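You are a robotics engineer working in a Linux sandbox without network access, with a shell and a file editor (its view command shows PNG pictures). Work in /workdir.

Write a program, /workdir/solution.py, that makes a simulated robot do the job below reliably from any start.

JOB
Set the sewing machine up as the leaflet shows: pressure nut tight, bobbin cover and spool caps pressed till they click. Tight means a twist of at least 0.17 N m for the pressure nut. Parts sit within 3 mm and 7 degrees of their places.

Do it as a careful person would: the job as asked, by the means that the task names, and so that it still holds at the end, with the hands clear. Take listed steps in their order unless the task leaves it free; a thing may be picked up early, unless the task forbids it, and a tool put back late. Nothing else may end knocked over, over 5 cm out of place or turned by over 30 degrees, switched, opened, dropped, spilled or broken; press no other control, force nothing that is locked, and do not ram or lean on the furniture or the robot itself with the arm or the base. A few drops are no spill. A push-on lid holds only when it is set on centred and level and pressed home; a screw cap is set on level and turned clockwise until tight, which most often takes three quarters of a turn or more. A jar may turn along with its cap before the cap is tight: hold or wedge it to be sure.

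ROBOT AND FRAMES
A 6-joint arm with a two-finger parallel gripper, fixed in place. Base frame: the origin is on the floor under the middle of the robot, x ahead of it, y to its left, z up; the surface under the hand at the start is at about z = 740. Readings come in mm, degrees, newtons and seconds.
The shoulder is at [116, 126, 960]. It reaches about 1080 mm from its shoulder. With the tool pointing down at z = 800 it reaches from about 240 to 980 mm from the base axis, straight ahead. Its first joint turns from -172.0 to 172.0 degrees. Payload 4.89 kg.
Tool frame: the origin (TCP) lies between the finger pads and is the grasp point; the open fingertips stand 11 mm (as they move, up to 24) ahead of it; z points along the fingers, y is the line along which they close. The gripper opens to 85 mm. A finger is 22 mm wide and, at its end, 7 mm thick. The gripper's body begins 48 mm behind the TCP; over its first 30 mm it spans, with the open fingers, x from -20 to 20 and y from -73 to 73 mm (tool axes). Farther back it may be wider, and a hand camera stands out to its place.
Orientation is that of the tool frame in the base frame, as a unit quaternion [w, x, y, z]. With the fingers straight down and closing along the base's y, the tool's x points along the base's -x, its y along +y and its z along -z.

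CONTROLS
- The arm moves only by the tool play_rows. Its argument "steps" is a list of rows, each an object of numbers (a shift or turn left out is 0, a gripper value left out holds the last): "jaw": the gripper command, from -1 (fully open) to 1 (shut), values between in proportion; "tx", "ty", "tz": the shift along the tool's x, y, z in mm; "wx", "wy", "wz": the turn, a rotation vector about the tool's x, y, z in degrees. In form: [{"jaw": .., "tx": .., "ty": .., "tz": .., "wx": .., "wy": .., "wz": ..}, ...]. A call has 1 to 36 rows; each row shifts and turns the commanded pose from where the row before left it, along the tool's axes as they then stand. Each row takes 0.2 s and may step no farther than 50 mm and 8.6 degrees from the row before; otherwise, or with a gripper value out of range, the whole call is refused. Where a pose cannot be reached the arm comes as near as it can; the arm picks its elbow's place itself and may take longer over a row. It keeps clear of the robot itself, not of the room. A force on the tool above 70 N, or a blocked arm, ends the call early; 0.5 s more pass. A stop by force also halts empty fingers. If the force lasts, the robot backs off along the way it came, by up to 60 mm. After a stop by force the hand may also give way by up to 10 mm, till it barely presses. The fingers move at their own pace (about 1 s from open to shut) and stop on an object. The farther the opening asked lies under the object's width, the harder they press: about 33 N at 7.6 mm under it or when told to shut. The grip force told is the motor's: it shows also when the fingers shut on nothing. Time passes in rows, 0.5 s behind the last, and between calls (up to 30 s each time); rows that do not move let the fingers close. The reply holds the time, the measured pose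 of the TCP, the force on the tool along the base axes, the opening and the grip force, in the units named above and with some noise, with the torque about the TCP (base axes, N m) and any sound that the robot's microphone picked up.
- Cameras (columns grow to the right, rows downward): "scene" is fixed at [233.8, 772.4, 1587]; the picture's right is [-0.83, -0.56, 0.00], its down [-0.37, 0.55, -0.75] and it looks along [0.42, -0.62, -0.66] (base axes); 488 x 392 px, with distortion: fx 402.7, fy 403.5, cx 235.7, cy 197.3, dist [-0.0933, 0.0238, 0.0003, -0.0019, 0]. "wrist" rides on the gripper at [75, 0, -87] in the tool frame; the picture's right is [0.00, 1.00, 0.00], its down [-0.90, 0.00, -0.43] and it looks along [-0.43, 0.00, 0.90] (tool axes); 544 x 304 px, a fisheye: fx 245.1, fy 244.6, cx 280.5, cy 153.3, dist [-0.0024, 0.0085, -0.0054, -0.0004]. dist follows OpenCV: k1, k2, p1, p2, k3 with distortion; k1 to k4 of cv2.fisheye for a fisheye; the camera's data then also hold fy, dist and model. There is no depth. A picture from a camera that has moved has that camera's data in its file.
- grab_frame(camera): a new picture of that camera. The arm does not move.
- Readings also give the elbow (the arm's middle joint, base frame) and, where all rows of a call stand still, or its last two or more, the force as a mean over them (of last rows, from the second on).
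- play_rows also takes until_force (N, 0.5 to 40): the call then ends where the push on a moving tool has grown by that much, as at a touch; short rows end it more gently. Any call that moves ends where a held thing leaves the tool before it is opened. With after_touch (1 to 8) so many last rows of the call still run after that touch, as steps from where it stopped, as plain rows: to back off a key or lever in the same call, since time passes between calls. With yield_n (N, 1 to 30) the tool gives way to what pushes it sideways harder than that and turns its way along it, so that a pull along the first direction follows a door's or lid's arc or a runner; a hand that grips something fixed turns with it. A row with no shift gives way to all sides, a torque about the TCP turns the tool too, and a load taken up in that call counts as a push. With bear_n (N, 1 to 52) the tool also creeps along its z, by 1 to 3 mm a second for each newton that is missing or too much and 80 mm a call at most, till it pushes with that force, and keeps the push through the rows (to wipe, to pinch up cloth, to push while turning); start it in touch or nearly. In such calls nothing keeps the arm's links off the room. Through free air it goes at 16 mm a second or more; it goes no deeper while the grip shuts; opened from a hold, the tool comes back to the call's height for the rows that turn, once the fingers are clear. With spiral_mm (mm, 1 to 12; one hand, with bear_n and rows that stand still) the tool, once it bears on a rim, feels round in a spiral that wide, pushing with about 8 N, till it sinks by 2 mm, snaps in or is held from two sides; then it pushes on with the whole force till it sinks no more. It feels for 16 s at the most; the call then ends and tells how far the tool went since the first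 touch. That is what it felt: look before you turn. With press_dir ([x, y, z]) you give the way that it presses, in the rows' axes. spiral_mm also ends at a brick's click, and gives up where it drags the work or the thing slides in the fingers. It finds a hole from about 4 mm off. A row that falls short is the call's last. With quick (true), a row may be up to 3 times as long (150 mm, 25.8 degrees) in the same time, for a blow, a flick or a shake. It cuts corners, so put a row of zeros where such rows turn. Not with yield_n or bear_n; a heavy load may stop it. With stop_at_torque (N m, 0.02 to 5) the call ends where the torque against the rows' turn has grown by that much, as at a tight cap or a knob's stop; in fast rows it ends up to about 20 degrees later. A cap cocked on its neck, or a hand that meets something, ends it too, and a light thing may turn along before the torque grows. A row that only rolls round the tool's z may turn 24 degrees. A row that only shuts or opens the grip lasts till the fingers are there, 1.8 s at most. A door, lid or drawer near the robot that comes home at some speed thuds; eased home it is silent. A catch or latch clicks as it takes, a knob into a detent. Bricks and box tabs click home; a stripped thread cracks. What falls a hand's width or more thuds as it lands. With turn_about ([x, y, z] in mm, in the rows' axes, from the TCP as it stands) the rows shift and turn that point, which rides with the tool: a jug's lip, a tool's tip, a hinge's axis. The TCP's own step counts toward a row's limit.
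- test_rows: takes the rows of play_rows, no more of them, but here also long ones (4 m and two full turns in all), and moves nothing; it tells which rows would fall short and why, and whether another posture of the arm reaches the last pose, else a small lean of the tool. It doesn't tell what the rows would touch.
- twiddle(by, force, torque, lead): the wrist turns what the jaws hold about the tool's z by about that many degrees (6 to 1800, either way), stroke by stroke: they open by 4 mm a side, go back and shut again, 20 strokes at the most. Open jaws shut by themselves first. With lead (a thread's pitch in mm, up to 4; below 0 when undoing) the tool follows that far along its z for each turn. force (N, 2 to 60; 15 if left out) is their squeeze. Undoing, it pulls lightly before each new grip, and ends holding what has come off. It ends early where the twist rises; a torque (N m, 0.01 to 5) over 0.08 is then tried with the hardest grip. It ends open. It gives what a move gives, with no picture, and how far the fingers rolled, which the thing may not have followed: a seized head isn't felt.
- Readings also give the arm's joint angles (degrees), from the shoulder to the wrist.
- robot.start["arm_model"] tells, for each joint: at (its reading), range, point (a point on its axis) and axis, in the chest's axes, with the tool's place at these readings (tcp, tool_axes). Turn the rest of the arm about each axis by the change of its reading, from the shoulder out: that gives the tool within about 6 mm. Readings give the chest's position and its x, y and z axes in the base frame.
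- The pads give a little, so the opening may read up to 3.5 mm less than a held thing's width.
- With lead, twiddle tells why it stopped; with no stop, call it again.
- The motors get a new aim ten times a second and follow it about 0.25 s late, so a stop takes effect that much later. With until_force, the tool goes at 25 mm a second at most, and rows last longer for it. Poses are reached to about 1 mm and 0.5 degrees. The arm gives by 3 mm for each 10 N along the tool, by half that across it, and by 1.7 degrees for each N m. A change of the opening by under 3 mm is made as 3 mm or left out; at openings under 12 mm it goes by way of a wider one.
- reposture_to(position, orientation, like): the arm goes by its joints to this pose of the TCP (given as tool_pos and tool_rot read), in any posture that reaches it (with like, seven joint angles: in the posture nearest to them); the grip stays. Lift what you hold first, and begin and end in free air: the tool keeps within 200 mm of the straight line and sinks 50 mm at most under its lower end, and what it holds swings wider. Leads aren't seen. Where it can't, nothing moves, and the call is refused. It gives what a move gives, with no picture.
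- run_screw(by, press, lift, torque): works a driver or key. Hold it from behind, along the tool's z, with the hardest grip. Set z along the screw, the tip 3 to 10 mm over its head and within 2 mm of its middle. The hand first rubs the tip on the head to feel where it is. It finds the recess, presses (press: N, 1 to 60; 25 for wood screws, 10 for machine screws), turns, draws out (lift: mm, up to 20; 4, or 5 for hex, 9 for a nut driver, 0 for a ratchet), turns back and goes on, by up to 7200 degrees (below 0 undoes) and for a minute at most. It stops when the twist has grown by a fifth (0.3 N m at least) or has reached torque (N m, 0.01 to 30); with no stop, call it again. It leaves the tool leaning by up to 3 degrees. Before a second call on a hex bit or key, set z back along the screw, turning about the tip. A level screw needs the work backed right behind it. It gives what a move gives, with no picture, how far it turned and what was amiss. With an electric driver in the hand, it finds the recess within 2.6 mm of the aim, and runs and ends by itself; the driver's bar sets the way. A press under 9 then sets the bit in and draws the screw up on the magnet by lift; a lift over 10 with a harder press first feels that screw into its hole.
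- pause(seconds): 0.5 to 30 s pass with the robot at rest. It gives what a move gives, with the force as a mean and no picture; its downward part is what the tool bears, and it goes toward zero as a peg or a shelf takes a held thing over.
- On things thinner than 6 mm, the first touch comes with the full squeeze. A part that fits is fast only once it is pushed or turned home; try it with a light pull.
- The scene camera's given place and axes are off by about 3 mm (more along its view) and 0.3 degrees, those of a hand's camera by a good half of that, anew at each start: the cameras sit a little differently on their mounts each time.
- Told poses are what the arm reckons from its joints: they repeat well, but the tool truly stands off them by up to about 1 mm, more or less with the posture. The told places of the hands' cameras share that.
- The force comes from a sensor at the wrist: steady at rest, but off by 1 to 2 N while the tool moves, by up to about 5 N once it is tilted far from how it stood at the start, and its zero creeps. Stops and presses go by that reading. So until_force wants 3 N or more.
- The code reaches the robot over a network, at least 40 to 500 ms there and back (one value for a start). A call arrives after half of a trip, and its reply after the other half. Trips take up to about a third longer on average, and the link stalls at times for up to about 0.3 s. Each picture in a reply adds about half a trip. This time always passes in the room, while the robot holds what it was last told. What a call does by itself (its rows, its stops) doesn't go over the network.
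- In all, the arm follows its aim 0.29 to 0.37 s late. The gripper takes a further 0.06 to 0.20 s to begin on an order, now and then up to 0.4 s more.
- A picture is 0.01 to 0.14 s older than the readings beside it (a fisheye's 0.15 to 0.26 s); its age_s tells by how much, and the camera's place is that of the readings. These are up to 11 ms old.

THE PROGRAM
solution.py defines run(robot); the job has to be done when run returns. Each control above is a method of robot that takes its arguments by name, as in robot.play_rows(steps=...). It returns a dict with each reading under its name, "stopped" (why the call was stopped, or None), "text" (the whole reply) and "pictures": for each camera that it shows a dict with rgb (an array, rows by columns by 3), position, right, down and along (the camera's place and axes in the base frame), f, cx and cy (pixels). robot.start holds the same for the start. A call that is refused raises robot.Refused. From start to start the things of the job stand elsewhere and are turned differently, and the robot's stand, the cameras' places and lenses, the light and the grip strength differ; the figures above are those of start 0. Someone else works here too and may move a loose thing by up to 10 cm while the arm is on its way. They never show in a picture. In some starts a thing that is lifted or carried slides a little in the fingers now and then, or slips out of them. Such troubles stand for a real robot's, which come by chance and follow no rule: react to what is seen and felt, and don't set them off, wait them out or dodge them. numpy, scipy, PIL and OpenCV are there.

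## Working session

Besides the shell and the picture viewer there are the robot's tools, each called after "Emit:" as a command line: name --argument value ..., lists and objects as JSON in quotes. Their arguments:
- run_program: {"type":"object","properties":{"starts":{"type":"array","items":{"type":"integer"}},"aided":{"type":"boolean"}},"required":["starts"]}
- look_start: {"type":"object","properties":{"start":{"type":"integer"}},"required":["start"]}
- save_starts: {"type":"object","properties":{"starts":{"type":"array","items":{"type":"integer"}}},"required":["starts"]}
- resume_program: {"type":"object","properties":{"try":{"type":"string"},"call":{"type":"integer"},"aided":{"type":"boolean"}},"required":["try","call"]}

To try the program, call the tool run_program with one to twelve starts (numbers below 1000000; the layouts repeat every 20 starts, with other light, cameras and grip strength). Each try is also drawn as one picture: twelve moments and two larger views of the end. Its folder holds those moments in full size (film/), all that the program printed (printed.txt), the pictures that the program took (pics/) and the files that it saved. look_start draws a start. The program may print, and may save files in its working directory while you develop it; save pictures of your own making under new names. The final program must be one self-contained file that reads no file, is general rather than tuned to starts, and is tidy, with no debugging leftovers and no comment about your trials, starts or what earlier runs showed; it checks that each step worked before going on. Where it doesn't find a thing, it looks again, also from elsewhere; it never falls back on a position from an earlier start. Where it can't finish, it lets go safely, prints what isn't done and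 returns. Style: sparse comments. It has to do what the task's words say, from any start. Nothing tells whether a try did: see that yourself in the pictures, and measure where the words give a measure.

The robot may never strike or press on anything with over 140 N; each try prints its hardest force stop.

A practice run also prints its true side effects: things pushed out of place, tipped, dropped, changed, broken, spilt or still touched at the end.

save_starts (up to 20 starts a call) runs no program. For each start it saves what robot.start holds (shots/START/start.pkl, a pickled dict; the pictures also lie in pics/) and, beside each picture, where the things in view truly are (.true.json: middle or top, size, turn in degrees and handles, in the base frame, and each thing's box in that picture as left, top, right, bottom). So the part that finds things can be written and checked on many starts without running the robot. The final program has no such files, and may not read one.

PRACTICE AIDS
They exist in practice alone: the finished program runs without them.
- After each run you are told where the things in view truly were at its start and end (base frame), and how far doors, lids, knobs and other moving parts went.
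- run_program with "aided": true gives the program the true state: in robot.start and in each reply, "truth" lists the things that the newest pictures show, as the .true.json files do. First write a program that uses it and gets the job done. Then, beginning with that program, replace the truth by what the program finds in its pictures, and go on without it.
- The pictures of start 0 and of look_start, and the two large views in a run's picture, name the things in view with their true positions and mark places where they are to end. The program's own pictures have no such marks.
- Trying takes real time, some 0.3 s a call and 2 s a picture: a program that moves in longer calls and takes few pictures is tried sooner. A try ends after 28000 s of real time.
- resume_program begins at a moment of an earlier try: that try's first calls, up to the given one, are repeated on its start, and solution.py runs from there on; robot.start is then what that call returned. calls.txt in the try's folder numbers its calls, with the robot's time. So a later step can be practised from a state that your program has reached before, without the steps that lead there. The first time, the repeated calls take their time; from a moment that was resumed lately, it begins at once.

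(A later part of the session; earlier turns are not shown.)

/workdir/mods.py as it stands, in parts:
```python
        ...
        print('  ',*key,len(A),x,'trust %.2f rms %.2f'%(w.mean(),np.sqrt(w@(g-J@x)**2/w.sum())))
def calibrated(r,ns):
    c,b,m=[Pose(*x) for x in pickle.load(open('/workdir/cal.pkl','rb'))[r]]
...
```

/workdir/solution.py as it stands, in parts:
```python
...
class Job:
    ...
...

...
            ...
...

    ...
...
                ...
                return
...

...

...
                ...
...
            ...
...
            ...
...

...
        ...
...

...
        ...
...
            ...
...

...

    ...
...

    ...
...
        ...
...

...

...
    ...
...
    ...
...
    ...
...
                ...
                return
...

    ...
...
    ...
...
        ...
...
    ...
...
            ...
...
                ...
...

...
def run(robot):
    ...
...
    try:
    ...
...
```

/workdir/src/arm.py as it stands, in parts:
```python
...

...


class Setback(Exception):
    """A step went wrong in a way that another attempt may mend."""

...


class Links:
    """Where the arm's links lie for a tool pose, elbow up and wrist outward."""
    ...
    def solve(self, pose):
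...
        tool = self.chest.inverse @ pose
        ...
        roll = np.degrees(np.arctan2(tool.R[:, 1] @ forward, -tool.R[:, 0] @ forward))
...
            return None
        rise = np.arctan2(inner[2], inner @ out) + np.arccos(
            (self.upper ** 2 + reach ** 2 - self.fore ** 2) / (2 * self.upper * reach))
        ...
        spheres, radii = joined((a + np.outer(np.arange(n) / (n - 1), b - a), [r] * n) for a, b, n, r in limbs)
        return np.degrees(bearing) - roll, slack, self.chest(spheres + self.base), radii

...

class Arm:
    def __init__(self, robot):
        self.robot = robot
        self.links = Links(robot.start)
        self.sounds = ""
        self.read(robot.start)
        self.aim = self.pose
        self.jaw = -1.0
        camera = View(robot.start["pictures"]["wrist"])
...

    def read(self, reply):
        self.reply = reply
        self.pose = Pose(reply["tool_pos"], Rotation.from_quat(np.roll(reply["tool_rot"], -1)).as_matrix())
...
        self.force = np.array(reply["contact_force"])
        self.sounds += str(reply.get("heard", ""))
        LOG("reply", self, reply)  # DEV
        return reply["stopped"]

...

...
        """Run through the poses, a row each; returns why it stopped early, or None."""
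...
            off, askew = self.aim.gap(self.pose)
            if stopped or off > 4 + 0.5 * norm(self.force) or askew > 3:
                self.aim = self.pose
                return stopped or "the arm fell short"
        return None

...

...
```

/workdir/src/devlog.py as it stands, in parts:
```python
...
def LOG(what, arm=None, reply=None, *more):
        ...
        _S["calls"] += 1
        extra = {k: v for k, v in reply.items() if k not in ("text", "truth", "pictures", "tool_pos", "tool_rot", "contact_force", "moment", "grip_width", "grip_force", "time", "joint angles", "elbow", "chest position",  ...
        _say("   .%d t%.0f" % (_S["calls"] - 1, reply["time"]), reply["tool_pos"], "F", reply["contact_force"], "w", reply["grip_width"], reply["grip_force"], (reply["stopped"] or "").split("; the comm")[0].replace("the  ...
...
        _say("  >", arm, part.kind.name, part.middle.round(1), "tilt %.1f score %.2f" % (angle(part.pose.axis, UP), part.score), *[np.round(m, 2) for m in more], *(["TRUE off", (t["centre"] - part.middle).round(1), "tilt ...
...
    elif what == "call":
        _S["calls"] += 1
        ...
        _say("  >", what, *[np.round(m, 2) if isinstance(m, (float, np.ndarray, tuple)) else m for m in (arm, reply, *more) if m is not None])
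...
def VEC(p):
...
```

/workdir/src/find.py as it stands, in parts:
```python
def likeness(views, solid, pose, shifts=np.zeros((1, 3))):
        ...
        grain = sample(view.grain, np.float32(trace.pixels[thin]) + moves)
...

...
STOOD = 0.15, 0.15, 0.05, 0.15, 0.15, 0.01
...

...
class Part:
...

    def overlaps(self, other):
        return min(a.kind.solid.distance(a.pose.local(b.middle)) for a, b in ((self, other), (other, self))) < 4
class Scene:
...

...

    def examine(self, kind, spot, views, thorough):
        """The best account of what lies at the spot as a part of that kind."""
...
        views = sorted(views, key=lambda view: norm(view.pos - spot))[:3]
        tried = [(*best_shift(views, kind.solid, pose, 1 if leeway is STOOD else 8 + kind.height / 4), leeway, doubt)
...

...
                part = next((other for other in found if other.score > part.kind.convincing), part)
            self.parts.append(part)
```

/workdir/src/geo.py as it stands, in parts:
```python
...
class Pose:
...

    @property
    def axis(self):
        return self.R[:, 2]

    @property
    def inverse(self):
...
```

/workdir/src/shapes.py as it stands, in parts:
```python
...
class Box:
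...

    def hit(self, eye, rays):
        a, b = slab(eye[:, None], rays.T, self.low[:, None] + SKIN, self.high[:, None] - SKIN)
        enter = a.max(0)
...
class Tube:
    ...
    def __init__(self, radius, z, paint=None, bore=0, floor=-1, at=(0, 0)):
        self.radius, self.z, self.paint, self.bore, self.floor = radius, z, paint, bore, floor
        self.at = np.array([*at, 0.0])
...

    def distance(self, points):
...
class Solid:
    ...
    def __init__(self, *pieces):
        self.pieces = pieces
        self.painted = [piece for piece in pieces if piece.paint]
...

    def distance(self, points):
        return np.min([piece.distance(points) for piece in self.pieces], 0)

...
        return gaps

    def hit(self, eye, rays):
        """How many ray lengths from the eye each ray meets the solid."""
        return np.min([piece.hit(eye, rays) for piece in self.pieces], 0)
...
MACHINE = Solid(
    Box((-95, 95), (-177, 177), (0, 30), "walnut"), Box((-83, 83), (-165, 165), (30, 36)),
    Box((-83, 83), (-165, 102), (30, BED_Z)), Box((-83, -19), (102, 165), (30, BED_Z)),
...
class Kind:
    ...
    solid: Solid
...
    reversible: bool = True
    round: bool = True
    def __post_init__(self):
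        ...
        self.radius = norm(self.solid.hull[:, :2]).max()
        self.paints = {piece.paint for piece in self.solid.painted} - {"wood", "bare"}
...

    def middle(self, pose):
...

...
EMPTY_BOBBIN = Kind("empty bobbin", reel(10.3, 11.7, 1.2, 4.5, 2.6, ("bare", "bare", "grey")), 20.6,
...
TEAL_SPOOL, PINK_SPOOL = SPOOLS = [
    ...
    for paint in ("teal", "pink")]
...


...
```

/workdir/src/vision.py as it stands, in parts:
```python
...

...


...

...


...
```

```bash
cd /workdir; export OMP_NUM_THREADS=1 OPENBLAS_NUM_THREADS=1
python3 - <<'EOF'
s=open('src/shapes.py').read()
a=s.index("CASE = Kind("); b=s.index("\nSTANDS = {")
s=s[:a]+'''CASE = Kind("bobbin case", Solid(Tube(15.8, (0, 14), "black", 10.7, 2)), 32, [(11, 3), (9, 5)], reversible=False)
FULL_BOBBIN = Kind("full bobbin", reel(10.3, 11.7, 1.2, 9.8, 2.6, ("grey", "teal", "grey")), 20.6, [(9, 3), (7, 4)])
EMPTY_BOBBIN = Kind("empty bobbin", reel(10.3, 11.7, 1.2, 4.5, 2.6, ("bare", "bare", "grey")), 20.6,
                    [(6, 5.4), (10, 6), (10, 3.5)], max_pitch=0)
COVER = Kind("bobbin cover", Solid(Box((-21, 21), (-23, 23), (0, 4.7)), Box((-24, 24), (-26, 26), (4.7, 5), "grey"),
                                   Box((-5.3, 5.3), (-12.8, 12.8), (5, 13), "grey")),
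             26, [(10, 4), (11, 3), (11.5, 2)], max_pitch=11, reversible=False, round=False)
SPRING = Kind("presser spring", Solid(Tube(5.8, (0, 20), "chrome", 4.3)), 12, [(13, 8), (14, 4.5), (15, 2)], max_pitch=90)
NUT = Kind("pressure nut", Solid(Tube(7, (0, 4), bore=3), Tube(12.2, (4, 14), "brass", 3)), 24.8,
           [(9, 6), (10, 3.5)], max_pitch=0, reversible=False)
PIN = Kind("spool pin", Solid(Tube(2.9, (0, 72), "chrome")), 6, [(60, 10), (56, 2.3)], max_pitch=90)
FELT = Kind("spool felt", Solid(Tube(13.8, (0, 3.6), "red", 3.2)), 28, [(2, 4), (2, 1.4)])
TEAL_SPOOL, PINK_SPOOL = SPOOLS = [
    Kind(f"{paint} spool", reel(15, 43, 4, 14, 3.2, ("wood", paint, "wood")), 29.5, [(30, 10), (22, 9)], max_pitch=90)
    for paint in ("teal", "pink")]
CAP = Kind("spool cap", Solid(Tube(13.5, (0, 3), "grey", 3.2), Tube(6.7, (3, 15), "grey")), 14,
           [(10, 5.5), (11, 3.3), (12, 2.5)], max_pitch=0, reversible=False)'''+s[b:]
s=s.replace('''    width: float  # across the band that the fingers take
    band: tuple
    anchors: tuple  # heights on its axis to bring between the pads
''','''    width: float  # between the fingers
    holds: list  # a height on its axis, and how far the fingertips reach past that point
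    max_pitch: float = 20  # between the tool and its axis as it goes into its seat
''')
s=s.replace('''        self.at = np.array([*at, 0.0])
''','''        self.at = np.array([*at, 0.0])
        self.low, self.high = self.at + [-radius, -radius, z[0]], self.at + [radius, radius, z[1]]
''')
s=s.replace('''if piece.paint]

''','''if piece.paint]
        self.lows, self.highs = np.array([[piece.low, piece.high] for piece in pieces]).swapaxes(0, 1)
        self.bounds = Box(*zip(self.lows.min(0), self.highs.max(0)))

''',1)
s=s.replace('''    def hit(self, eye, rays):
        """How many''','''    def clearance(self, centres, radii, plenty=20.0):
        """The gaps to some spheres, up to plenty."""
        gaps = np.full(len(centres), plenty)
        near = self.bounds.distance(centres) - radii < plenty
        if near.any():
            centres, radii = centres[near], radii[near]
            low, high = (centres - radii[:, None]).min(0) - plenty, (centres + radii[:, None]).max(0) + plenty
            for k in np.flatnonzero(((self.lows < high) & (self.highs > low)).all(1)):
                gaps[near] = np.minimum(gaps[near], self.pieces[k].distance(centres) - radii)
        return gaps

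    def hit(self, eye, rays):
        """How many''')
s=s.replace("Step(FELT, at, 279, 224, 221)","Step(FELT, at, 279, 224.5, 221)").replace("Step(COVER, RACE, 39, 36, 36,","Step(COVER, RACE, 39, 36, 36,")
s=s.replace("Box((-83, 83), (-165, 165), (30, 36)),","Box((-83, 83), (-165, 165), (30, 36)),")
open('src/shapes.py','w').write(s)

s=open('src/find.py').read()
s=s.replace("        views = [view for view in views if view.sees(spot, view.project(spot))]\n","        views = [view for view in views if self.shows(view, spot)]\n")
s=s.replace("    def examine(",'''    def shows(self, view, spot):
        return view.sees(spot, view.project(spot)) and all(
            part.kind.solid.hit(part.pose.local(view.pos), [spot - view.pos] @ part.pose.R) > 1
            for part in self.parts if norm(part.middle - spot) < 70)

    def examine(''')
s=s.replace('''    def overlaps(self''','''    @property
    def convincing(self):
        return self.score > (0.32 if "chrome" in self.kind.paints else 0.5)

    def overlaps(self''').replace("CONVINCING, PLAUSIBLE, ODD = 0.5, 0.3, 0.05","PLAUSIBLE, ODD = 0.25, 0.05")
s+='''
    def refresh(self, view, busy):
        """Follow up the loose parts, but for the busy one, that the picture no longer shows where they were."""
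        for part in [part for part in self.parts if not part.seated and part is not busy and part.kind is not PIN]:
            self.parts.remove(part)
            if (norm(part.middle - view.pos) < 260 and self.shows(view, part.middle)
                    and Trace(view, part.kind.solid, part.pose).share > 0.8
                    and likeness([view], part.kind.solid, part.pose)[0] < 0.15):
                found = self.search(part.kind, [view], part.middle, (120, 120), 3)
                LOG("gone", part.kind.name, *[np.r_[f.middle, f.score] for f in found[:1]])  # DEV
                part = next((other for other in found if other.convincing), part)
            self.parts.append(part)
'''
open('src/find.py','w').write(s)

s=open('src/vision.py').read()
s=s.replace("def calibrate(",'''def agreement(views, solid, pose):
    """How well the solid's visible edges lie along the pictures' edges; 1 at best."""
    traces = [Trace(view, solid, pose) for view in views]
    grain, normals = joined((sample(trace.view.grain, trace.pixels), trace.normals) for trace in traces)
    return (grain * doubled(normals)).sum() / (len(grain) + 1)


def calibrate(''').replace("def ramp(",'''def doubled(directions):
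    x, y = directions.T
    return np.stack([x * x - y * y, 2 * x * y], 1)


def ramp(''')
open('src/vision.py','w').write(s)
s=open('src/find.py').read()
s=s.replace("        x, y = trace.normals[thin].T\n","").replace("edges = (grain[..., 0] @ (x * x - y * y) + grain[..., 1] @ (2 * x * y)) / len(x)","edges = np.tensordot(grain, doubled(trace.normals[thin])) / grain.shape[1]")
open('src/find.py','w').write(s)

s=open('src/arm.py').read()
s=s.replace('''"""The tool's heading by its joints, and spheres on the links; None beyond easy reach."""''','''"""The tool's heading by its joints, the slack to their limits, and spheres on the links; None out of reach."""''')
s=s.replace('''        if not 215 < reach < self.upper + self.fore - 8 or abs(roll) > 168 or abs(tool.axis @ side) > 0.85:
            return None
''','''        slack = min(self.upper + self.fore - 10 - reach, reach - 205, 166 - abs(roll), 100 * (0.8 - abs(tool.axis @ side)))
        if slack < -9:
            return None
''').replace("return np.degrees(bearing) - roll, self.chest","return np.degrees(bearing) - roll, slack, self.chest")
s=s[:s.index("class Arm:")]+'''class Arm:
    def __init__(self, robot):
        self.robot = robot
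        self.links = Links(robot.start)
        self.sounds = ""
        self.read(robot.start)
        self.aim = self.pose
        self.jaw = -1.0
        camera = View(robot.start["pictures"]["wrist"])
        mount = self.pose.inverse @ Pose(camera.pos, camera.axes)
        self.mount = MOUNT if max(mount.gap(MOUNT)) < 1.5 else mount

    def read(self, reply):
        self.reply = reply
        self.pose = Pose(reply["tool_pos"], Rotation.from_quat(np.roll(reply["tool_rot"], -1)).as_matrix())
        self.opening = int(np.clip(round(reply["grip_width"]), 0, 85))
        self.force = np.array(reply["contact_force"])
        self.sounds += str(reply.get("heard", ""))
        LOG("reply", self, reply)  # DEV
        return reply["stopped"]

    def rows(self, poses):
        changes = [a.inverse @ b for a, b in zip([self.aim] + poses, poses)]
        rows = [[*change.p, *Rotation.from_matrix(change.R).as_rotvec(degrees=True), self.jaw] for change in changes]
        return [dict(zip(("tx", "ty", "tz", "wx", "wy", "wz", "jaw"), map(float, row))) for row in rows]

    def play(self, poses, **options):
        """Run through the poses, a row each; returns why it stopped early, or None."""
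        for begin in range(0, len(poses), 36):
            batch = poses[begin:begin + 36]
            stopped = self.read(self.robot.play_rows(steps=self.rows(batch), **options))
            self.aim = batch[-1]
            off, askew = self.aim.gap(self.pose)
            if stopped or off > 4 + 0.5 * norm(self.force) or askew > 3:
                self.aim = self.pose
                return stopped or "the arm fell short"
        return None

    def through(self, waypoints, step, turn):
        return [pose for a, b in zip([self.aim] + waypoints, waypoints) for pose in self.links.between(a, b, step, turn) + [b]]

    def reaches(self, waypoints):
        LOG("call")  # DEV
        return "would fall short" not in self.robot.test_rows(steps=self.rows(self.through(waypoints, 120, 25)[:36]))["text"]

    def follow(self, waypoints, step=45, rest=2):
        stopped = self.play(self.through(waypoints, step, 8) + waypoints[-1:] * rest)
        if stopped:
            raise Setback(stopped)

    def shift(self, shift, step=12):
        self.follow([self.aim + shift], step, 0)

    def feel(self, shift, force, step):
        """Move straight until the push has grown by the force; returns whether it has."""
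        stopped = self.play(self.links.between(self.aim, self.aim + shift, step), until_force=force)
        if stopped and "force" not in stopped:
            raise Setback(stopped)
        return bool(stopped)

    def bear(self, force, rows, **options):
        """Push straight down with the force, then ease off."""
        self.read(self.robot.play_rows(steps=[{"jaw": self.jaw}] * rows, bear_n=force,
                                       press_dir=(-UP @ self.aim.R).tolist(), **options))
        self.aim = self.pose + -UP * GIVE * max(self.force[2], 0)
        self.play([self.pose] * 2)

    def open_to(self, opening, wait=True):
        self.jaw = float(np.clip(1 - opening / 42.5, -1, 1))
        if wait:
            self.read(self.robot.play_rows(steps=[{"jaw": self.jaw}] * 2))

    def look(self):
        """A hand-camera picture; its camera also tells the tool's pose more finely than the readings do."""
        reply = self.robot.grab_frame(camera="wrist")
        view = Picture(reply["pictures"]["wrist"])
        view.tool, view.opening = view.told @ self.mount.inverse, self.opening
        self.aim = view.tool
        LOG("look", self, reply)  # DEV
        return view
'''
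s=s.replace("class Setback","GIVE = 0.4  # mm that the arm yields for each newton\n\n\nclass Setback")
open('src/arm.py','w').write(s)
s=open('src/devlog.py').read()
s=s.replace('        r["correction"] = arm.correction\n','')
s=s.replace('''    elif what == "call":''','''    elif what == "part":
        part = reply
        T = [t for t in _S["truth"] or [] if t["name"] == part.kind.name]
        t = min(T, key=lambda t: norm(part.middle - t["centre"]), default=None)
        _say("  >", arm, part.kind.name, part.middle.round(1), "tilt %.1f score %.2f" % (angle(part.pose.axis, UP), part.score), *[np.round(m, 2) for m in more], *(["TRUE off", (t["centre"] - part.middle).round(1), "tilt", t["tilt"]] if t else []))
    elif what == "save":
        pickle.dump(reply, open(arm + ".pkl", "wb"))
    elif what == "call":''')
open('src/devlog.py','w').write(s+"np.set_printoptions(suppress=True)\ndef VEC(p):\n    return np.r_[p.p, Rotation.from_matrix(p.R).as_rotvec(degrees=True)]\n")
EOF
cat > src/plan.py <<'EOF'


# ---------------------------------------------------------------- planning

STANDOFF, HOVER = 42, 22


@dataclass(eq=False)
class Plan:
    take: Pose  # the tool at the grasp
    held: Part  # the part in the tool's frame
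    opening: float
    direct: bool  # on to the seat, or first to a free spot for a better grip

    @property
    def standoff(self):
        return self.take + -STANDOFF * self.take.axis


class World(Scene):
    """How the arm gets round what stands there."""

    def __init__(self, board, links):
        super().__init__(board)
        self.links = links
        self.failed = []

    def seat(self, step, z, spin=90):
        return self.machine @ Pose((*step.at, z), rot(UP, spin))

    def room(self, tool, opening, target=None, held=None, fine=1):
        """Room to spare round the arm in mm, below 0 where it would touch; room at the fingertips counts fine times."""
        solved = self.links.solve(tool)
        if solved is None:
            return -99.0
        points, keep = hand_points(round(opening))
        spheres = [(tool(points), keep), solved[2:]]
        if held:
            spheres.append(((tool @ held.pose)(held.kind.solid.hull), np.ones(len(held.kind.solid.hull))))
        points, keep = joined(spheres)
        flat = self.board.local(points)
        clutter = 25 * ((abs(flat[:, :2]) > MAT.high[:2] + 60).any(1) & (keep > 1))
        if (flat[:, 2] - keep - clutter).min() < TABLE_Z or BOARD.clearance(flat, keep, 1.0).min() < 0:
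            return -1.0
        gaps = np.minimum(LEAFLET.clearance(self.leaflet.local(points), keep + 6),
                          MACHINE.clearance(self.machine.local(points), keep))
        for part in self.parts:
            near = norm(points - part.middle) - keep < 60
            if near.any():
                gap = part.kind.solid.distance(part.pose.local(points[near])) - keep[near]
                if part is not target:
                    gaps[near] = np.minimum(gaps[near], gap - (0 if part.seated else 1.5))
                elif gap.min() < 0:
                    return gap.min()
        return min((gaps * np.where(keep > 1, 1, fine)).min(), solved[1])

    def route(self, start, goal, opening, held=None):
        """Ways from start to goal, as lists of waypoints."""
        ends = [self.room(pose, opening, held=held) for pose in (start, goal)]

        def clear(a, b):
            for pose in self.links.between(a, b, 18, 12):
                wanted = min(12, *[min(room, 12) - 2 + 0.08 * max(norm(pose.p - end.p) - 40, 0)
                                   for room, end in zip(ends, (start, goal))])
                if self.room(pose, opening, held=held) < max(wanted, min(ends[0] - 2, 0)):
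                    return False
            return True

        def climb(pose, z):
            rise = max(z - pose.p[2], 0)
            inward = unit((self.links.chest(self.links.base) - pose.p) * [1, 1, 0])
            upright = turned(-swing(-pose.axis)) @ pose.R
            for pull, R in product((0, 70, 150, -70), (upright, pose.R)):
                top = Pose(pose.p + UP * rise + inward * pull, R)
                if self.room(top, opening, held=held) > 10:
                    for bend in [pose + UP * min(rise, z) for z in (rise, 100, 30)] + [pose + -30 * pose.axis]:
                        if clear(pose, bend) and clear(bend, top):
                            return [bend, top]
            return None

        if ends[1] < 0:
            return
        if norm((start.p - goal.p)[:2]) < 160 and clear(start, goal):
            yield [goal]
        for height in 120, 215, 300, 350, 410:
            up = climb(start, self.board.p[2] + height)
            back = up and climb(goal, self.board.p[2] + height)
            if back and clear(up[1], back[1]):
                way = [start, *up, *back[::-1], goal]
                yield [b for a, b in zip(way, way[1:]) if max(a.gap(b)) > 0.01]

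    def awkwardness(self, tool):
        """A cost for leaning and for twisting the wrist; infinite out of reach and where it went wrong before."""
        solved = self.links.solve(tool)
        if solved is None or solved[1] < 4 or any(off < 60 and askew < 12 for off, askew in map(tool.gap, self.failed)):
            return np.inf
        return 0.7 * angle(tool.axis, -UP) + abs(solved[0] - np.degrees(np.arctan2(tool.p[1], tool.p[0]))) / 15

    def viewpoints(self, point, headings, heights):
        """Tool poses that show the point from nearby, the best first."""
        for height, pitch, heading in product(heights, (0, 18, -18, 35, -35), headings):
            R = self.board.R @ down(heading) @ rot(LEFT, -pitch)
            tool = Pose(point - R[:, 2] * height, R)
            eye = self.machine.local(tool(MOUNT.p))
            if (self.awkwardness(tool) < np.inf and self.room(tool, 85) > 10
                    and MACHINE.hit(eye, self.machine.local([point]) - eye) > 0.9):
                yield tool

    def delivery(self, held, goals, rise, target=None):
        """The goal that a held part is lowered to and left at most easily, with its cost; (inf, None) if none."""
        options = [(cost + self.awkwardness(goal @ held.pose.inverse + rise * UP), goal) for cost, goal in goals]
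        best = np.inf, None
        for cost, goal in sorted(options, key=first):
            if cost >= best[0]:
                break
            tool, room = goal @ held.pose.inverse, 10
            for z in spaced(0, rise, 25):
                room = min(room, self.room(tool + z * UP, held.kind.width + 8, target, fine=8)) if room >= 0 else room
            if room >= 0:
                best = min(best, (cost + 3 * (10 - room), goal), key=first)
        return best

    def to_seat(self, held, step, target=None):
        spins = range(0, 360, 15) if step.kind.round else (90, 270)
        return self.delivery(held, [(0, self.seat(step, step.release, spin)) for spin in spins],
                             step.entry - step.release + HOVER, target)

    def to_free_spot(self, held, near, target=None):
        """A place on the mat to stand a held part on; failing that, to lay it on its side."""
        kind = held.kind
        spots = self.board(level_grid(100, 390, 26).reshape(-1, 3))
        flat = self.board.local(spots)
        free = np.min([MACHINE.distance(self.machine.local(spots)) - 25, 880 - norm(spots[:, :2]),
                       *[piece.distance(flat) for piece in BOARD.pieces[1:]],
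                       *[part.kind.solid.distance(part.pose.local(spots)) for part in self.parts if part is not target]], 0)
        costs = norm(spots - near) / 30 + np.maximum(kind.radius + 32 - free, 0)
        best = [k for k in np.argsort(costs) if free[k] > kind.radius + 8][:4]
        stances = [np.eye(3)] + [rot(LEFT, tilt) for tilt in (90, -90) if kind not in (COVER, FELT, CAP)]
        for R in stances[kind is PIN:]:
            foot = Pose(-UP * (kind.solid.hull @ R[2]).min() - R[:, 2] * [1, 1, 0] * kind.height / 2, R)
            goals = [(costs[k], Pose(spots[k], rot(UP, spin)) @ foot) for k, spin in product(best, range(0, 360, 30))]
            cost, goal = self.delivery(held, goals, HOVER, target)
            if goal:
                return cost + 2 * angle(R[:, 2], UP), goal
        return np.inf, None

    def plan(self, part, step, like=None):
        """The easiest way to take a part toward its seat, or None."""
        kind, options = part.kind, []
        tilt = angle(part.pose.axis, UP)
        poses = [part.pose, kind.flipped(part.pose)] if kind.reversible else [part.pose]
        # Of a part that has toppled off the mat, the end toward the mat is its foot.
        poses.sort(key=lambda pose: MAT.distance(self.board.local(pose.p) * [1, 1, 0]) - 100 * pose.axis[2])
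        pitches = 0, 11, -11, 20, -20, 30, -30, 45, -45, 60, -60, 75, -75, 90, -90, 135, -135
        for (rank, (height, depth)), pitch in product(enumerate(kind.holds), pitches):
            R = down(0) @ rot(LEFT, -pitch)
            grip = Pose(height * UP - (fingertip(kind.width) - depth) * R[:, 2], R)
            held = Part(kind, grip.inverse)
            for (flip, pose), spin in product(enumerate(poses), range(0, 360, 15 if kind.round else 180)):
                take = pose @ Pose(R=rot(UP, spin)) @ grip
                if take.axis[2] < -0.6 and (pose.axis[2] > -0.5 or not kind.reversible):
                    cost = 0.8 * abs(pitch) + 8 * rank + 90 * flip + self.awkwardness(take)
                    cost += 60 * abs(take.R[2, 1]) + (like is not None and 10 * (take.gap(like.take)[1] > 7))
                    options.append((cost, take, held, abs(pitch) <= kind.max_pitch and (tilt + 4) % 90 < 8))

        @lru_cache(None)
        def onward(held, direct):
            cost = self.to_seat(held, step, part)[0] if direct else np.inf
            return (cost, True) if cost < np.inf else (70 + self.to_free_spot(held, part.middle, part)[0], False)

        best = np.inf, None
        for cost, take, held, direct in sorted(options, key=first):
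            if cost >= best[0]:
                break
            for extra in 14, 7:
                room = 10
                for back in 0, STANDOFF / 2, STANDOFF:
                    if room >= 0:
                        room = min(room, self.room(take + -back * take.axis, kind.width + extra, part, fine=3))
                if room >= 0 and self.room(take, kind.width + 3, part) >= 0 and self.room(take + 25 * UP, kind.width + 3, part) >= 0:
                    further, direct = onward(held, direct)
                    total = cost + further + 3 * (10 - room) + 2 * (14 - extra)
                    best = min(best, (total, Plan(take, held, kind.width + extra, direct)), key=first)
                    break
        return best[1]
EOF
cat > src/job.py <<'EOF'


# ---------------------------------------------------------------- the job

TIGHT = 0.25
# Tool positions over the board, with a heading and a pitch.
SURVEY = [(-60, 320, 215, 0, 0), (70, 320, 215, 0, 0), (60, 90, 300, -90, 0), (8, 20, 290, -90, 25),
          (8, -10, 290, 0, -20), (8, -70, 290, 0, 25), (8, -60, 290, 90, 0), (70, -130, 300, 90, 0),
          (90, -350, 215, 0, 0), (-60, -350, 215, 0, 0), (-115, 0, 215, 0, 0)]


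class Job:
    def __init__(self, robot):
        self.robot = robot
        self.arm = Arm(robot)
        self.correction = Pose()
        self.world = self.mat = self.held = None
        self.last_seen = {}

    def blinds(self, view):
        things = [(fingers(view.opening), view.tool)]
        if self.world:
            things += [(MACHINE, self.world.machine)] + [(p.kind.solid, p.pose) for p in self.world.parts if p.seated]
        return things

    def look(self):
        view = self.arm.look()
        view.correct(self.correction)
        view.hide(self.blinds(view))
        if self.mat is not None:
            view.paint(self.mat)
        return view

    def go(self, tool, opening=None):
        """Move to a pose by a clear way; returns whether there is one."""
        widest = max(self.arm.opening, opening or 0)
        for way in self.world.route(self.arm.aim, tool, widest, self.held):
            if self.arm.reaches(way):
                if opening is not None:
                    self.arm.open_to(opening, wait=False)
                self.arm.follow(way, 35 if self.held else 45)
                return True
        if opening is not None and abs(self.arm.opening - opening) > 3:
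            if opening < widest:
                self.arm.open_to(opening)
            if self.go(tool):
                self.arm.open_to(opening)
                return True
        LOG("no way", self.world.board.local(tool.p))  # DEV
        return False

    def reach(self, tool, opening=None):
        if not self.go(tool, opening):
            self.world.failed.append(tool)
            raise Setback("the arm found no clear way")

    def look_at(self, point, heading=0, heights=(70, 105, 150, 220, 300)):
        headings = [heading + turn for turn in sorted(range(-150, 181, 30), key=abs)]
        for tool in islice(self.world.viewpoints(point, headings, heights), 0, 40, 4):
            if self.go(tool, 85):
                return self.look()
        return None

    def spot_board(self):
        scene = [Picture(self.robot.start["pictures"]["scene"])]
        home = self.arm.aim
        for bearing in None, 0, -50, 50:
            if bearing is not None:
                self.arm.follow([Pose(rot(UP, bearing) @ [600, 0, max(home.p[2], 1180)], down(bearing))])
                scene = [Picture(self.robot.grab_frame(camera="scene")["pictures"]["scene"])]
            board = find_board(scene + [self.look()], 750)
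            if board:
                yield board
                yield board @ Pose(R=rot(UP, 180))

    def survey(self):
        """Find the board, the machine, the leaflet and the parts, and calibrate the hand camera on them."""
        for board in self.spot_board():
            world = self.world = World(board, self.arm.links)
            views = []
            for *position, heading, pitch in SURVEY:
                tool = world.board @ Pose(position, down(heading) @ rot(LEFT, -pitch))
                nearby = (tool + out * unit(tool.p * [1, 1, 0]) + up * UP
                          for out, up in product((0, -40, 40, -80, 80, -130, -180), (0, 50)))
                if any(world.room(pose, 85) > 10 and self.go(pose, 85) for pose in nearby):
                    views.append(self.look())
                    if len(views) <= 2:
                        world.board = fit(views, BOARD, world.board, (15, 15, 1, 0.01, 0.01, 2), (16, 8, 4))
                        world.machine = fit(views, MACHINE, world.board, (15, 15, 0.1, 0.01, 0.01, 2), (16, 8, 4))
            if len(views) < 6:
                continue
            self.correction, world.board, world.machine = calibrate(views, world.board, world.machine)
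            LOG("calibrated", VEC(self.correction), VEC(world.board), VEC(world.machine), agreement(views, MACHINE, world.machine))  # DEV
            if agreement(views, MACHINE, world.machine) > 0.5:
                self.mat = mat_colour(views, world.board)
                LOG("save", "cal", ([(p.p, p.R) for p in (self.correction, world.board, world.machine)], self.mat, self.robot.start))  # DEV
                for view in views:
                    view.paint(self.mat)
                world.find_leaflet(views[:3])
                world.take_stock([step.kind for step in STEPS], views)
                for part in world.parts:  # DEV
                    LOG("part", "stock", part)  # DEV
                return
        raise Setback("the sewing machine wasn't found")

    def guesses(self, kind):
        """Where a part may be: as noted, and then as seen on a sweep that begins where it was last."""
        world = self.world
        yield from sorted((p for p in world.parts if p.kind is kind and not p.seated), key=by_score, reverse=True)
        origin = world.support(self.last_seen.get(kind, world.board.p))
        spots = world.support(world.board([(x, y, 0) for x, y in product((-130, 130, 300), range(-540, 541, 180))]))
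        views = []
        for spot in [origin, *sorted(spots, key=lambda spot: norm(spot - origin) + 2 * MAT.distance(world.board.local(spot)))]:
            view = self.look_at(spot + 10 * UP, heights=(130, 200, 300))
            if view:
                views.append(view)
                found = world.search(kind, views, spot, (190, 190), 8, thorough=True)
                yield from (part for part in found[:2] if part.score > 0.8 * kind.convincing)

    def approach(self, part, step):
        """Bring the open hand before a part that two close pictures agree on; None if it isn't there."""
        world, kind = self.world, part.kind
        views, plan = [], None
        for _ in range(7):
            world.parts = [other for other in world.parts if other is not part] + [part]
            plan = world.plan(part, step, plan)
            if len(views) == 2:
                if plan is None:
                    raise Setback(f"the hand can't get at the {kind.name}")
                if max(plan.standoff.gap(self.arm.aim)) < 7:
                    return part, plan
            if views and plan:
                self.reach(plan.standoff, plan.opening)
                view = self.look()
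            else:
                x, y, _ = -(plan.take if plan else self.arm.aim).R[:, 0] @ world.board.R
                heading = np.degrees(np.arctan2(y, x))
                view = self.look_at(part.middle + UP * max(kind.height / 2 - 10, 0), heading - np.copysign(70, heading))
            world.parts.remove(part)
            if view is None:
                return None
            views = [view] + views[:1]
            found = world.search(kind, views, part.middle, (22, 22), 2, thorough=True)
            if not found or min(found[0].score, likeness([view], kind.solid, found[0].pose)[0] + 0.1) < 0.8 * kind.convincing:
                LOG("not there", *[f.score for f in found])  # DEV
                views = [view]
                found = world.search(kind, views, part.middle, (130, 130), 6, thorough=True)
            if not found or found[0].score < kind.convincing * (1 if len(views) == 2 else 0.65):
                return None
            part = found[0]
            LOG("part", "seen", part)  # DEV
            self.last_seen[kind] = part.middle
            world.parts.append(part)
            world.refresh(view, part)
        raise Setback(f"the {kind.name} didn't stay in one place")

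    def check_grip(self):
        kind, reply = self.held.kind, self.arm.reply
        if not kind.width - 4.5 < reply["grip_width"] < kind.width + 2.5 or reply["grip_force"] < 4:
            raise Setback(f"the {kind.name} isn't in the fingers")

    def pick(self, step):
        arm, kind = self.arm, step.kind
        part, plan = next(filter(None, (self.approach(guess, step) for guess in self.guesses(kind))), (None, None))
        if part is None:
            raise Missing(f"the {kind.name} wasn't found")
        LOG("plan", VEC(plan.held.pose), plan.opening, plan.direct, angle(plan.take.axis, -UP))  # DEV
        arm.follow([plan.standoff], rest=0)
        if abs(arm.opening - plan.opening) > 2:
            arm.open_to(plan.opening)
        if arm.feel(plan.take.p - arm.aim.p, 6, 3.5) and norm(arm.pose.p - plan.take.p) > 2:
            self.world.failed.append(plan.take)
            raise Setback(f"the fingers met something on the way to the {kind.name}")
        arm.open_to(kind.width - (8 if step.push > 20 else 5.5))
        self.held = copy.copy(plan.held)
        self.check_grip()
        self.world.parts.remove(part)
        arm.shift(25 * UP, 6)
        self.check_grip()
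        return plan.direct

    def see_held(self, view):
        """Measure how the part sits in the fingers."""
        kind, expected = self.held.kind, view.tool @ self.held.pose
        pivot = view.tool @ Pose((0, 0, fingertip(kind.width) - 4))
        upright = Pose(pivot.p, np.stack([np.cross(pivot.R[:, 1], UP), pivot.R[:, 1], UP], 1))
        options = []
        pose = fit([view], kind.solid, expected, (0.5, 0.02, 0.02, 0.02, 0.02, 0.02), (3, 2), upright)
        options.append(Part(kind, pose, likeness([view], kind.solid, pose)[0] - 0.02 * norm(pose.p - expected.p) ** 2))
        LOG("part", "held x", options[-1], (pose.p - expected.p) @ upright.R, likeness([view], kind.solid, expected))  # DEV
        slides = np.outer(np.arange(-2, 12), -UP)
        for pitch in 0, 0.1, -8, 8, -16, 16, -28, 28:
            pose = pivot @ Pose(R=rot(LEFT, pitch)) @ pivot.inverse @ expected
            pose += slides[likeness([view], kind.solid, pose, slides).argmax()]
            pose = fit([view], kind.solid, pose, (0.03, 0.02, 2, 0.02, 4 if pitch else 0.02, 0.02), (4, 3, 2), upright)
            options.append(Part(kind, pose, likeness([view], kind.solid, pose)[0] - (0.08 if pitch else 0.03)))
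        LOG("part", "held z", options[1], (options[1].pose.p - expected.p) @ upright.R)  # DEV
        LOG("part", "held r", max(options[2:], key=by_score))  # DEV
        best = max(options, key=by_score)
        if best.score > PLAUSIBLE:
            self.held.pose = view.tool.inverse @ best.pose

    def see_machine(self, view):
        world = self.world
        poses = [fit([view], MACHINE, world.machine, leeway, reaches) for leeway, reaches in
                 (((0.4, 0.4, 0.01, 0.002, 0.002, 0.02), (3, 2)), ((10, 10, 0.01, 0.002, 0.002, 3), (16, 8, 4, 2)))]
        still, moved = [agreement([view], MACHINE, pose) for pose in poses]
        LOG("machine", VEC(world.machine.inverse @ poses[0])[[0, 1, 5]], still, moved)  # DEV
        world.machine = poses[int(moved > still + 0.15)]

    def foot(self):
        """The held part's height over the mat."""
        return self.world.machine.local(self.arm.pose(self.held.pose.p))[2]

    def let_go(self, rise):
        part = Part(self.held.kind, self.arm.pose @ self.held.pose, 1)
        self.arm.open_to(part.kind.width + 8)
        self.held = None
        self.last_seen[part.kind] = part.middle
        self.arm.shift(rise * UP)
        return part

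    def put_down(self):
        _, goal = self.world.to_free_spot(self.held, self.arm.pose.p)
        if goal is None:
            raise Setback("there is no free spot on the mat")
        self.reach(goal @ self.held.pose.inverse + HOVER * UP)
        self.arm.feel(-(HOVER + 4) * UP, 3.5, 1.2)
        self.world.parts.append(self.let_go(STANDOFF))

    def line_up(self, step):
        """Hold the part over its seat; returns False if the grip doesn't allow that."""
        world = self.world
        for _ in range(3):
            _, goal = world.to_seat(self.held, step)
            if goal is None or angle(self.held.pose.axis, -UP) > step.kind.max_pitch + 12:
                return False
            over = world.machine.inverse @ goal + (step.entry - step.release + HOVER) * UP
            self.reach(world.machine @ over @ self.held.pose.inverse)
            self.check_grip()
            view = self.look()
            self.see_held(view)
            view.hide(self.blinds(view) + [(step.kind.solid, view.tool @ self.held.pose)])
            self.see_machine(view)
            tool = world.machine @ over @ self.held.pose.inverse
            if tool.gap(view.tool)[1] < 3:
                self.arm.follow([tool + (8 - HOVER) * UP], 8, 0)
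                return True
        return False

    def lower(self, step, search):
        """Feel the part into its seat; returns whether it went in."""
        arm = self.arm
        inside = max(step.entry - 4, step.release)
        touched = arm.feel((inside - step.entry - 8) * UP, 4, 1)
        if touched and search:
            arm.bear(10, 3, spiral_mm=3)
            touched = False
        if not touched and self.foot() > step.release + 0.7:
            arm.feel((step.release - self.foot()) * UP, 5, 2.5)
        LOG("lowered", self.foot())  # DEV
        if step.push and self.foot() < step.entry + 1.5:
            arm.feel((step.home - self.foot() - 2 - GIVE * step.push) * UP, step.push, 1.2)
            LOG("pushed", self.foot())  # DEV
        self.check_grip()
        return self.foot() < step.release + 2 or self.foot() < step.entry - 6

    def press(self, step, force):
        """Press on a part in its seat with the fingertips; returns how high it stands over its place."""
        opening = 10 if step.kind in (EMPTY_BOBBIN, FELT, *SPOOLS) else 0
        top = step.home + step.kind.height
        options = []
        for pitch, heading in product((0, 11, -11), range(0, 360, 15)):
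            R = down(heading) @ rot(LEFT, -pitch)
            tool = self.world.seat(step, top) @ Pose(UP * abs(pitch) / 8 - fingertip(opening) * R[:, 2], R)
            room = self.world.room(tool + 3 * UP, opening, fine=8)
            options.append((self.world.awkwardness(tool) - 3 * min(room, 8) + 1000 * (room < 0), tool))
        _, tool = min(options, key=first)
        rise = max(step.entry - top, 0) + 16
        self.reach(tool + rise * UP, opening)
        self.arm.open_to(opening)
        if self.arm.feel(-(rise + 4) * UP, 4, 1.5):
            self.arm.bear(force, 12)
        proud = (self.arm.pose.p - tool.p)[2]
        LOG("pressed", proud)  # DEV
        self.arm.shift((rise + HOVER) * UP)
        return proud

    def see_seated(self, step):
        """How high the part stands over its place; None if it isn't seen there."""
        rises = np.arange(-1, step.entry - step.home + 4, 0.5)
        pose, views = self.world.seat(step, step.home), []
        for heading in -90 if step.at == RACE else 0, -50:
            view = self.look_at(pose(UP * step.kind.height), heading, (55, 80, 110, 150))
            if view:
                self.see_machine(view)
                views.append(view)
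                pose = self.world.seat(step, step.home)
                scores = likeness(views, step.kind.solid, pose, np.outer(rises, UP))
                LOG("part", "seated", Part(step.kind, pose, scores.max()), rises[scores.argmax()])  # DEV
                if scores.max() > 0.7 * step.kind.convincing and rises[scores.argmax()] < 2:
                    break
        return rises[scores.argmax()] if views and scores.max() > 0.5 * step.kind.convincing else None

    def tighten(self, step):
        for _ in range(8):
            self.arm.read(self.robot.twiddle(by=720, force=30, torque=TIGHT, lead=1))
            self.arm.aim = self.arm.pose
            LOG("twiddle", self.arm.reply["text"].replace("\n", " | "))  # DEV
            if self.arm.reply["stopped"]:
                return
        raise Setback("the nut doesn't come tight")

    def clicked(self):
        return "snap" in self.arm.sounds or "click" in self.arm.sounds

    def fit_part(self, step):
        """One go at a step; returns False if the part was only set down for a better grip."""
        if not self.pick(step):
            self.put_down()
            return False
        self.arm.sounds = ""
        for search in False, True, True:
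            if not self.line_up(step):
                break
            if self.lower(step, search):
                if step.kind is NUT:
                    self.tighten(step)
                self.let_go(max(step.entry - step.release, step.kind.height / 2) + 15)
                return True
            self.arm.shift((step.entry + HOVER - self.foot()) * UP, 6)
        self.put_down()
        return False

    def confirm(self, step):
        """Check that the part is home, pressing it there if need be."""
        for force in (40, 52) if step.clicks else ():
            if not self.clicked():
                self.press(step, force)
        if step.kind is PIN:
            proud = self.press(step, 40)
        else:
            proud = self.see_seated(step)
            if proud is not None and proud >= 2 and step.kind not in (SPRING, NUT):
                self.press(step, 45 if step.push else 12)
                proud = self.see_seated(step)
        if proud is None or abs(proud) > 2.5:
            raise Setback(f"the {step.kind.name} isn't in its place")
        if step.clicks and not self.clicked():
            print(f"The {step.kind.name} is pressed into its place, but no click was heard.")
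        self.world.parts.append(Part(step.kind, self.world.seat(step, step.home), 1, seated=True))

    def free_hand(self):
        """After a setback: set down what the hand still holds, and back away."""
        arm = self.arm
        arm.read(self.robot.pause(seconds=0.5))
        if self.held:
            self.last_seen[self.held.kind] = arm.pose.p
            if arm.reply["grip_force"] > 4 and arm.opening > 1 and self.foot() > 10:
                arm.shift(HOVER * UP, 6)
                return self.put_down()
            arm.open_to(max(arm.opening, self.held.kind.width) + 8)
            self.held = None
        if self.world.room(arm.aim, arm.opening) < 10:
            arm.shift(-30 * arm.aim.axis)

    def do(self, step):
        self.world.failed.clear()
        for _ in range(8):
            try:
                if self.fit_part(step):
                    return self.confirm(step)
            except (Setback, self.robot.Refused) as setback:
                print(f"{step.kind.name}: {setback}")
                LOG("SETBACK", str(setback))  # DEV
                if isinstance(setback, Missing):
                    raise
                self.free_hand()
        raise Setback(f"the {step.kind.name} couldn't be fitted")

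    def withdraw(self):
        self.free_hand()
        any(self.go(self.world.board @ Pose((x, 0, 400), down(0)), 85) for x in (-100, -40, -160))


def run(robot):
    job, left = Job(robot), list(STEPS)
    try:
        job.survey()
        while left:
            LOG("STEP", left[0].kind.name)  # DEV
            job.do(left[0])
            left.pop(0)
    except (Setback, robot.Refused) as setback:
        print(f"Stopped: {setback}")
    try:
        if job.world:
            job.withdraw()
    except (Setback, robot.Refused) as setback:
        print(f"The hand couldn't withdraw: {setback}")
    print("Not done: " + ", ".join(step.kind.name for step in left) if left else "The sewing machine is set up.")
EOF
python3 - <<'EOF'
s=open('src/find.py').read()
s=s.replace('''    @property
    def convincing(self):
        return self.score > (0.32 if "chrome" in self.kind.paints else 0.5)

''','').replace("if other.convincing)","if other.score > part.kind.convincing)")
open('src/find.py','w').write(s)
s=open('src/shapes.py').read()
s=s.replace('''{"wood", "bare"}
''','''{"wood", "bare"}
        self.convincing = 0.28 if "chrome" in self.paints else 0.5  # the likeness that it takes to believe in one
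''')
open('src/shapes.py','w').write(s)
s=open('src/arm.py').read()
s=s.replace("class Links:",'''class Missing(Setback):
    """A part is nowhere to be seen."""


class Links:''')
open('src/arm.py','w').write(s)
EOF
sed -i 's/from itertools import product/from itertools import islice, product/' src/geo.py
cat > build.sh <<'EOF'
#!/bin/bash
cd /workdir/src
if [ "$1" = dev ]; then cat geo.py devlog.py shapes.py vision.py find.py arm.py plan.py job.py > ../solution.py
else cat geo.py shapes.py vision.py find.py arm.py plan.py job.py | grep -v '# DEV$' > ../solution.py; fi
python3 -c "import ast;ast.parse(open('/workdir/solution.py').read())"
EOF
chmod +x build.sh; bash build.sh dev
sed -i "s/('geo','shapes','vision','find')/('geo','shapes','vision','find','arm','plan')/" mods.py
cat > t_plan.py <<'EOF'
from mods import *
import time,multiprocessing
def go(r):
    sc,vs=scene_of(r); s=st(r); w=World(sc.board,Links(s)); w.machine=sc.machine
    globals()['LOG']=lambda *a:None
    w.find_leaflet(vs[:3]); w.take_stock([s.kind for s in STEPS],vs); out=r[-2:]; t0=time.time()
    for step in STEPS:
        ps=[p for p in w.parts if p.kind is step.kind and not p.seated]
        out+=' '+ab(step.kind.name)
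        if ps:
            p=ps[0]
            for k in range(3):
                pl=w.plan(p,step); w.parts.remove(p)
                if pl is None: out+='!NOPLAN'; break
                pitch=angle(pl.held.pose.axis,-UP); lean=angle(pl.take.axis,-UP)
                if pitch>1 or lean>1: out+='(p%.0f l%.0f)'%(pitch,lean)
                c,g=w.to_seat(pl.held,step) if pl.direct else w.to_free_spot(pl.held,p.middle)
                top=g@pl.held.pose.inverse+UP*(HOVER+(step.entry-step.release)*pl.direct)
                if not next(w.route(pl.take+25*UP,top,step.kind.width,pl.held),None): out+='!NOROUTE'
                if pl.direct: break
                out+='>'; p=Part(p.kind,g); w.parts.append(p)
        else: out+='?'
        w.parts.append(Part(step.kind,w.seat(step,step.home),1,True))
    return out+' %.0fs'%(time.time()-t0)
with multiprocessing.Pool(2) as pool:
    for s in pool.imap(go,[r for r in RUNS if len(sys.argv)<2 or r[-2:] in sys.argv]): print(s)
EOF
python3 t_plan.py 2>&1 | tail -20
```

```text
leaflet [205.27 304.38  -9.96] [0.54] leaflet [243.   308.53  -9.97] [0.55] leaflet [226.34 236.76  -9.97] [0.59] leaflet [237.57 277.71  -9.97] [0.58] leaflet [225.65 225.17  -9.97] [0.62] leaflet [201.45 230.43  -9.97] [0.82] leaflet [185.41 241.63  -9.97] [0.81] leaflet [189.27 255.61  -9.96] [0.75] leaflet [222.48 310.48  -9.97] [0.56] leaflet [258.48 281.38  -9.98] [0.59] leaflet [236.89 297.42  -9.96] [0.55] leaflet [214.82 284.16  -9.98] [0.54] leaflet [201.58 321.72  -9.98] [0.53] leaflet [252.89 298.1   -9.97] [0.61] leaflet [222.65 293.34  -9.97] [0.57] 22 boca(p0 l47)>>> fubo(p0 l6)>>> boco(p0 l12)>(p11 l11) prsp prnu embo(p20 l20)>(p11 l11)>(p11 l11)> sppi sppi spfe spfe tesp pisp spca spca 24s
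25 boca(p11 l22)>>> fubo(p11 l11)>>> boco>(p11 l11) prsp prnu embo(p20 l20)> sppi sppi spfe spfe tesp pisp(p75 l15) spca spca(p20 l20)>(p11 l11)>(p11 l11)> 26s
26 boca>>> fubo(p11 l20)>>> boco(p11 l11) prsp prnu embo(p20 l16)> sppi sppi spfe spfe tesp pisp spca(p11 l11)> spca 23s
23 boca(p11 l30)>>> fubo>>> boco(p11 l11) prsp prnu embo sppi sppi spfe spfe tesp(p11 l11) pisp(p11 l11)!NOROUTE spca spca(p20 l20)> 20s
27 boca>>> fubo>>> boco(p11 l11) prsp(p11 l11) prnu(p11 l11)>(p11 l11)>(p11 l11)> embo sppi sppi spfe spfe tesp pisp spca spca(p11 l19)> 26s
28 boca>>> fubo(p11 l11)>>> boco(p11 l11) prsp prnu embo sppi sppi spfe spfe tesp pisp spca(p11 l11)> spca 23s
29 boca(p20 l20)>>> fubo>>> boco(p0 l8)>(p11 l11) prsp prnu(p20 l20)> embo(p20 l20)>(p11 l11)>(p11 l11)> sppi sppi spfe spfe tesp pisp spca(p11 l11)> spca(p20 l20)> 29s
32 boca>>> fubo(p11 l11)>>> boco(p11 l11) prsp prnu embo sppi sppi spfe spfe tesp pisp(p75 l15) spca spca(p20 l18)> 18s
33 boca>>> fubo(p0 l10)>>> boco(p20 l20)>(p11 l11) prsp? prnu(p20 l20)> embo(p11 l11)>(p11 l11)>(p11 l11)> sppi sppi spfe spfe tesp(p75 l17) pisp spca(p11 l11)> spca 26s
34 boca>>> fubo(p20 l20)>>> boco(p11 l11) prsp prnu embo sppi sppi spfe spfe tesp pisp spca spca 18s
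35 boca>>> fubo>>> boco(p11 l11) prsp prnu embo sppi sppi spfe spfe tesp(p90 l7) pisp spca spca!NOPLAN 19s
36 boca>>> fubo(p11 l24)>>> boco(p0 l11)>(p11 l11) prsp prnu embo sppi sppi spfe spfe tesp(p75 l15) pisp spca spca 18s
37 boca>>> fubo>>> boco(p0 l19)>(p11 l11) prsp prnu embo sppi sppi spfe spfe tesp pisp(p75 l15) spca spca 19s
38 boca(p20 l27)>>> fubo>>> boco(p11 l11) prsp prnu embo sppi sppi spfe spfe tesp(p11 l11) pisp spca(p0 l27)> spca(p0 l38)> 20s
40 boca>>> fubo>>> boco(p11 l11) prsp prnu(p11 l11)> embo sppi sppi spfe spfe tesp pisp(p90 l7) spca spca 21s
```

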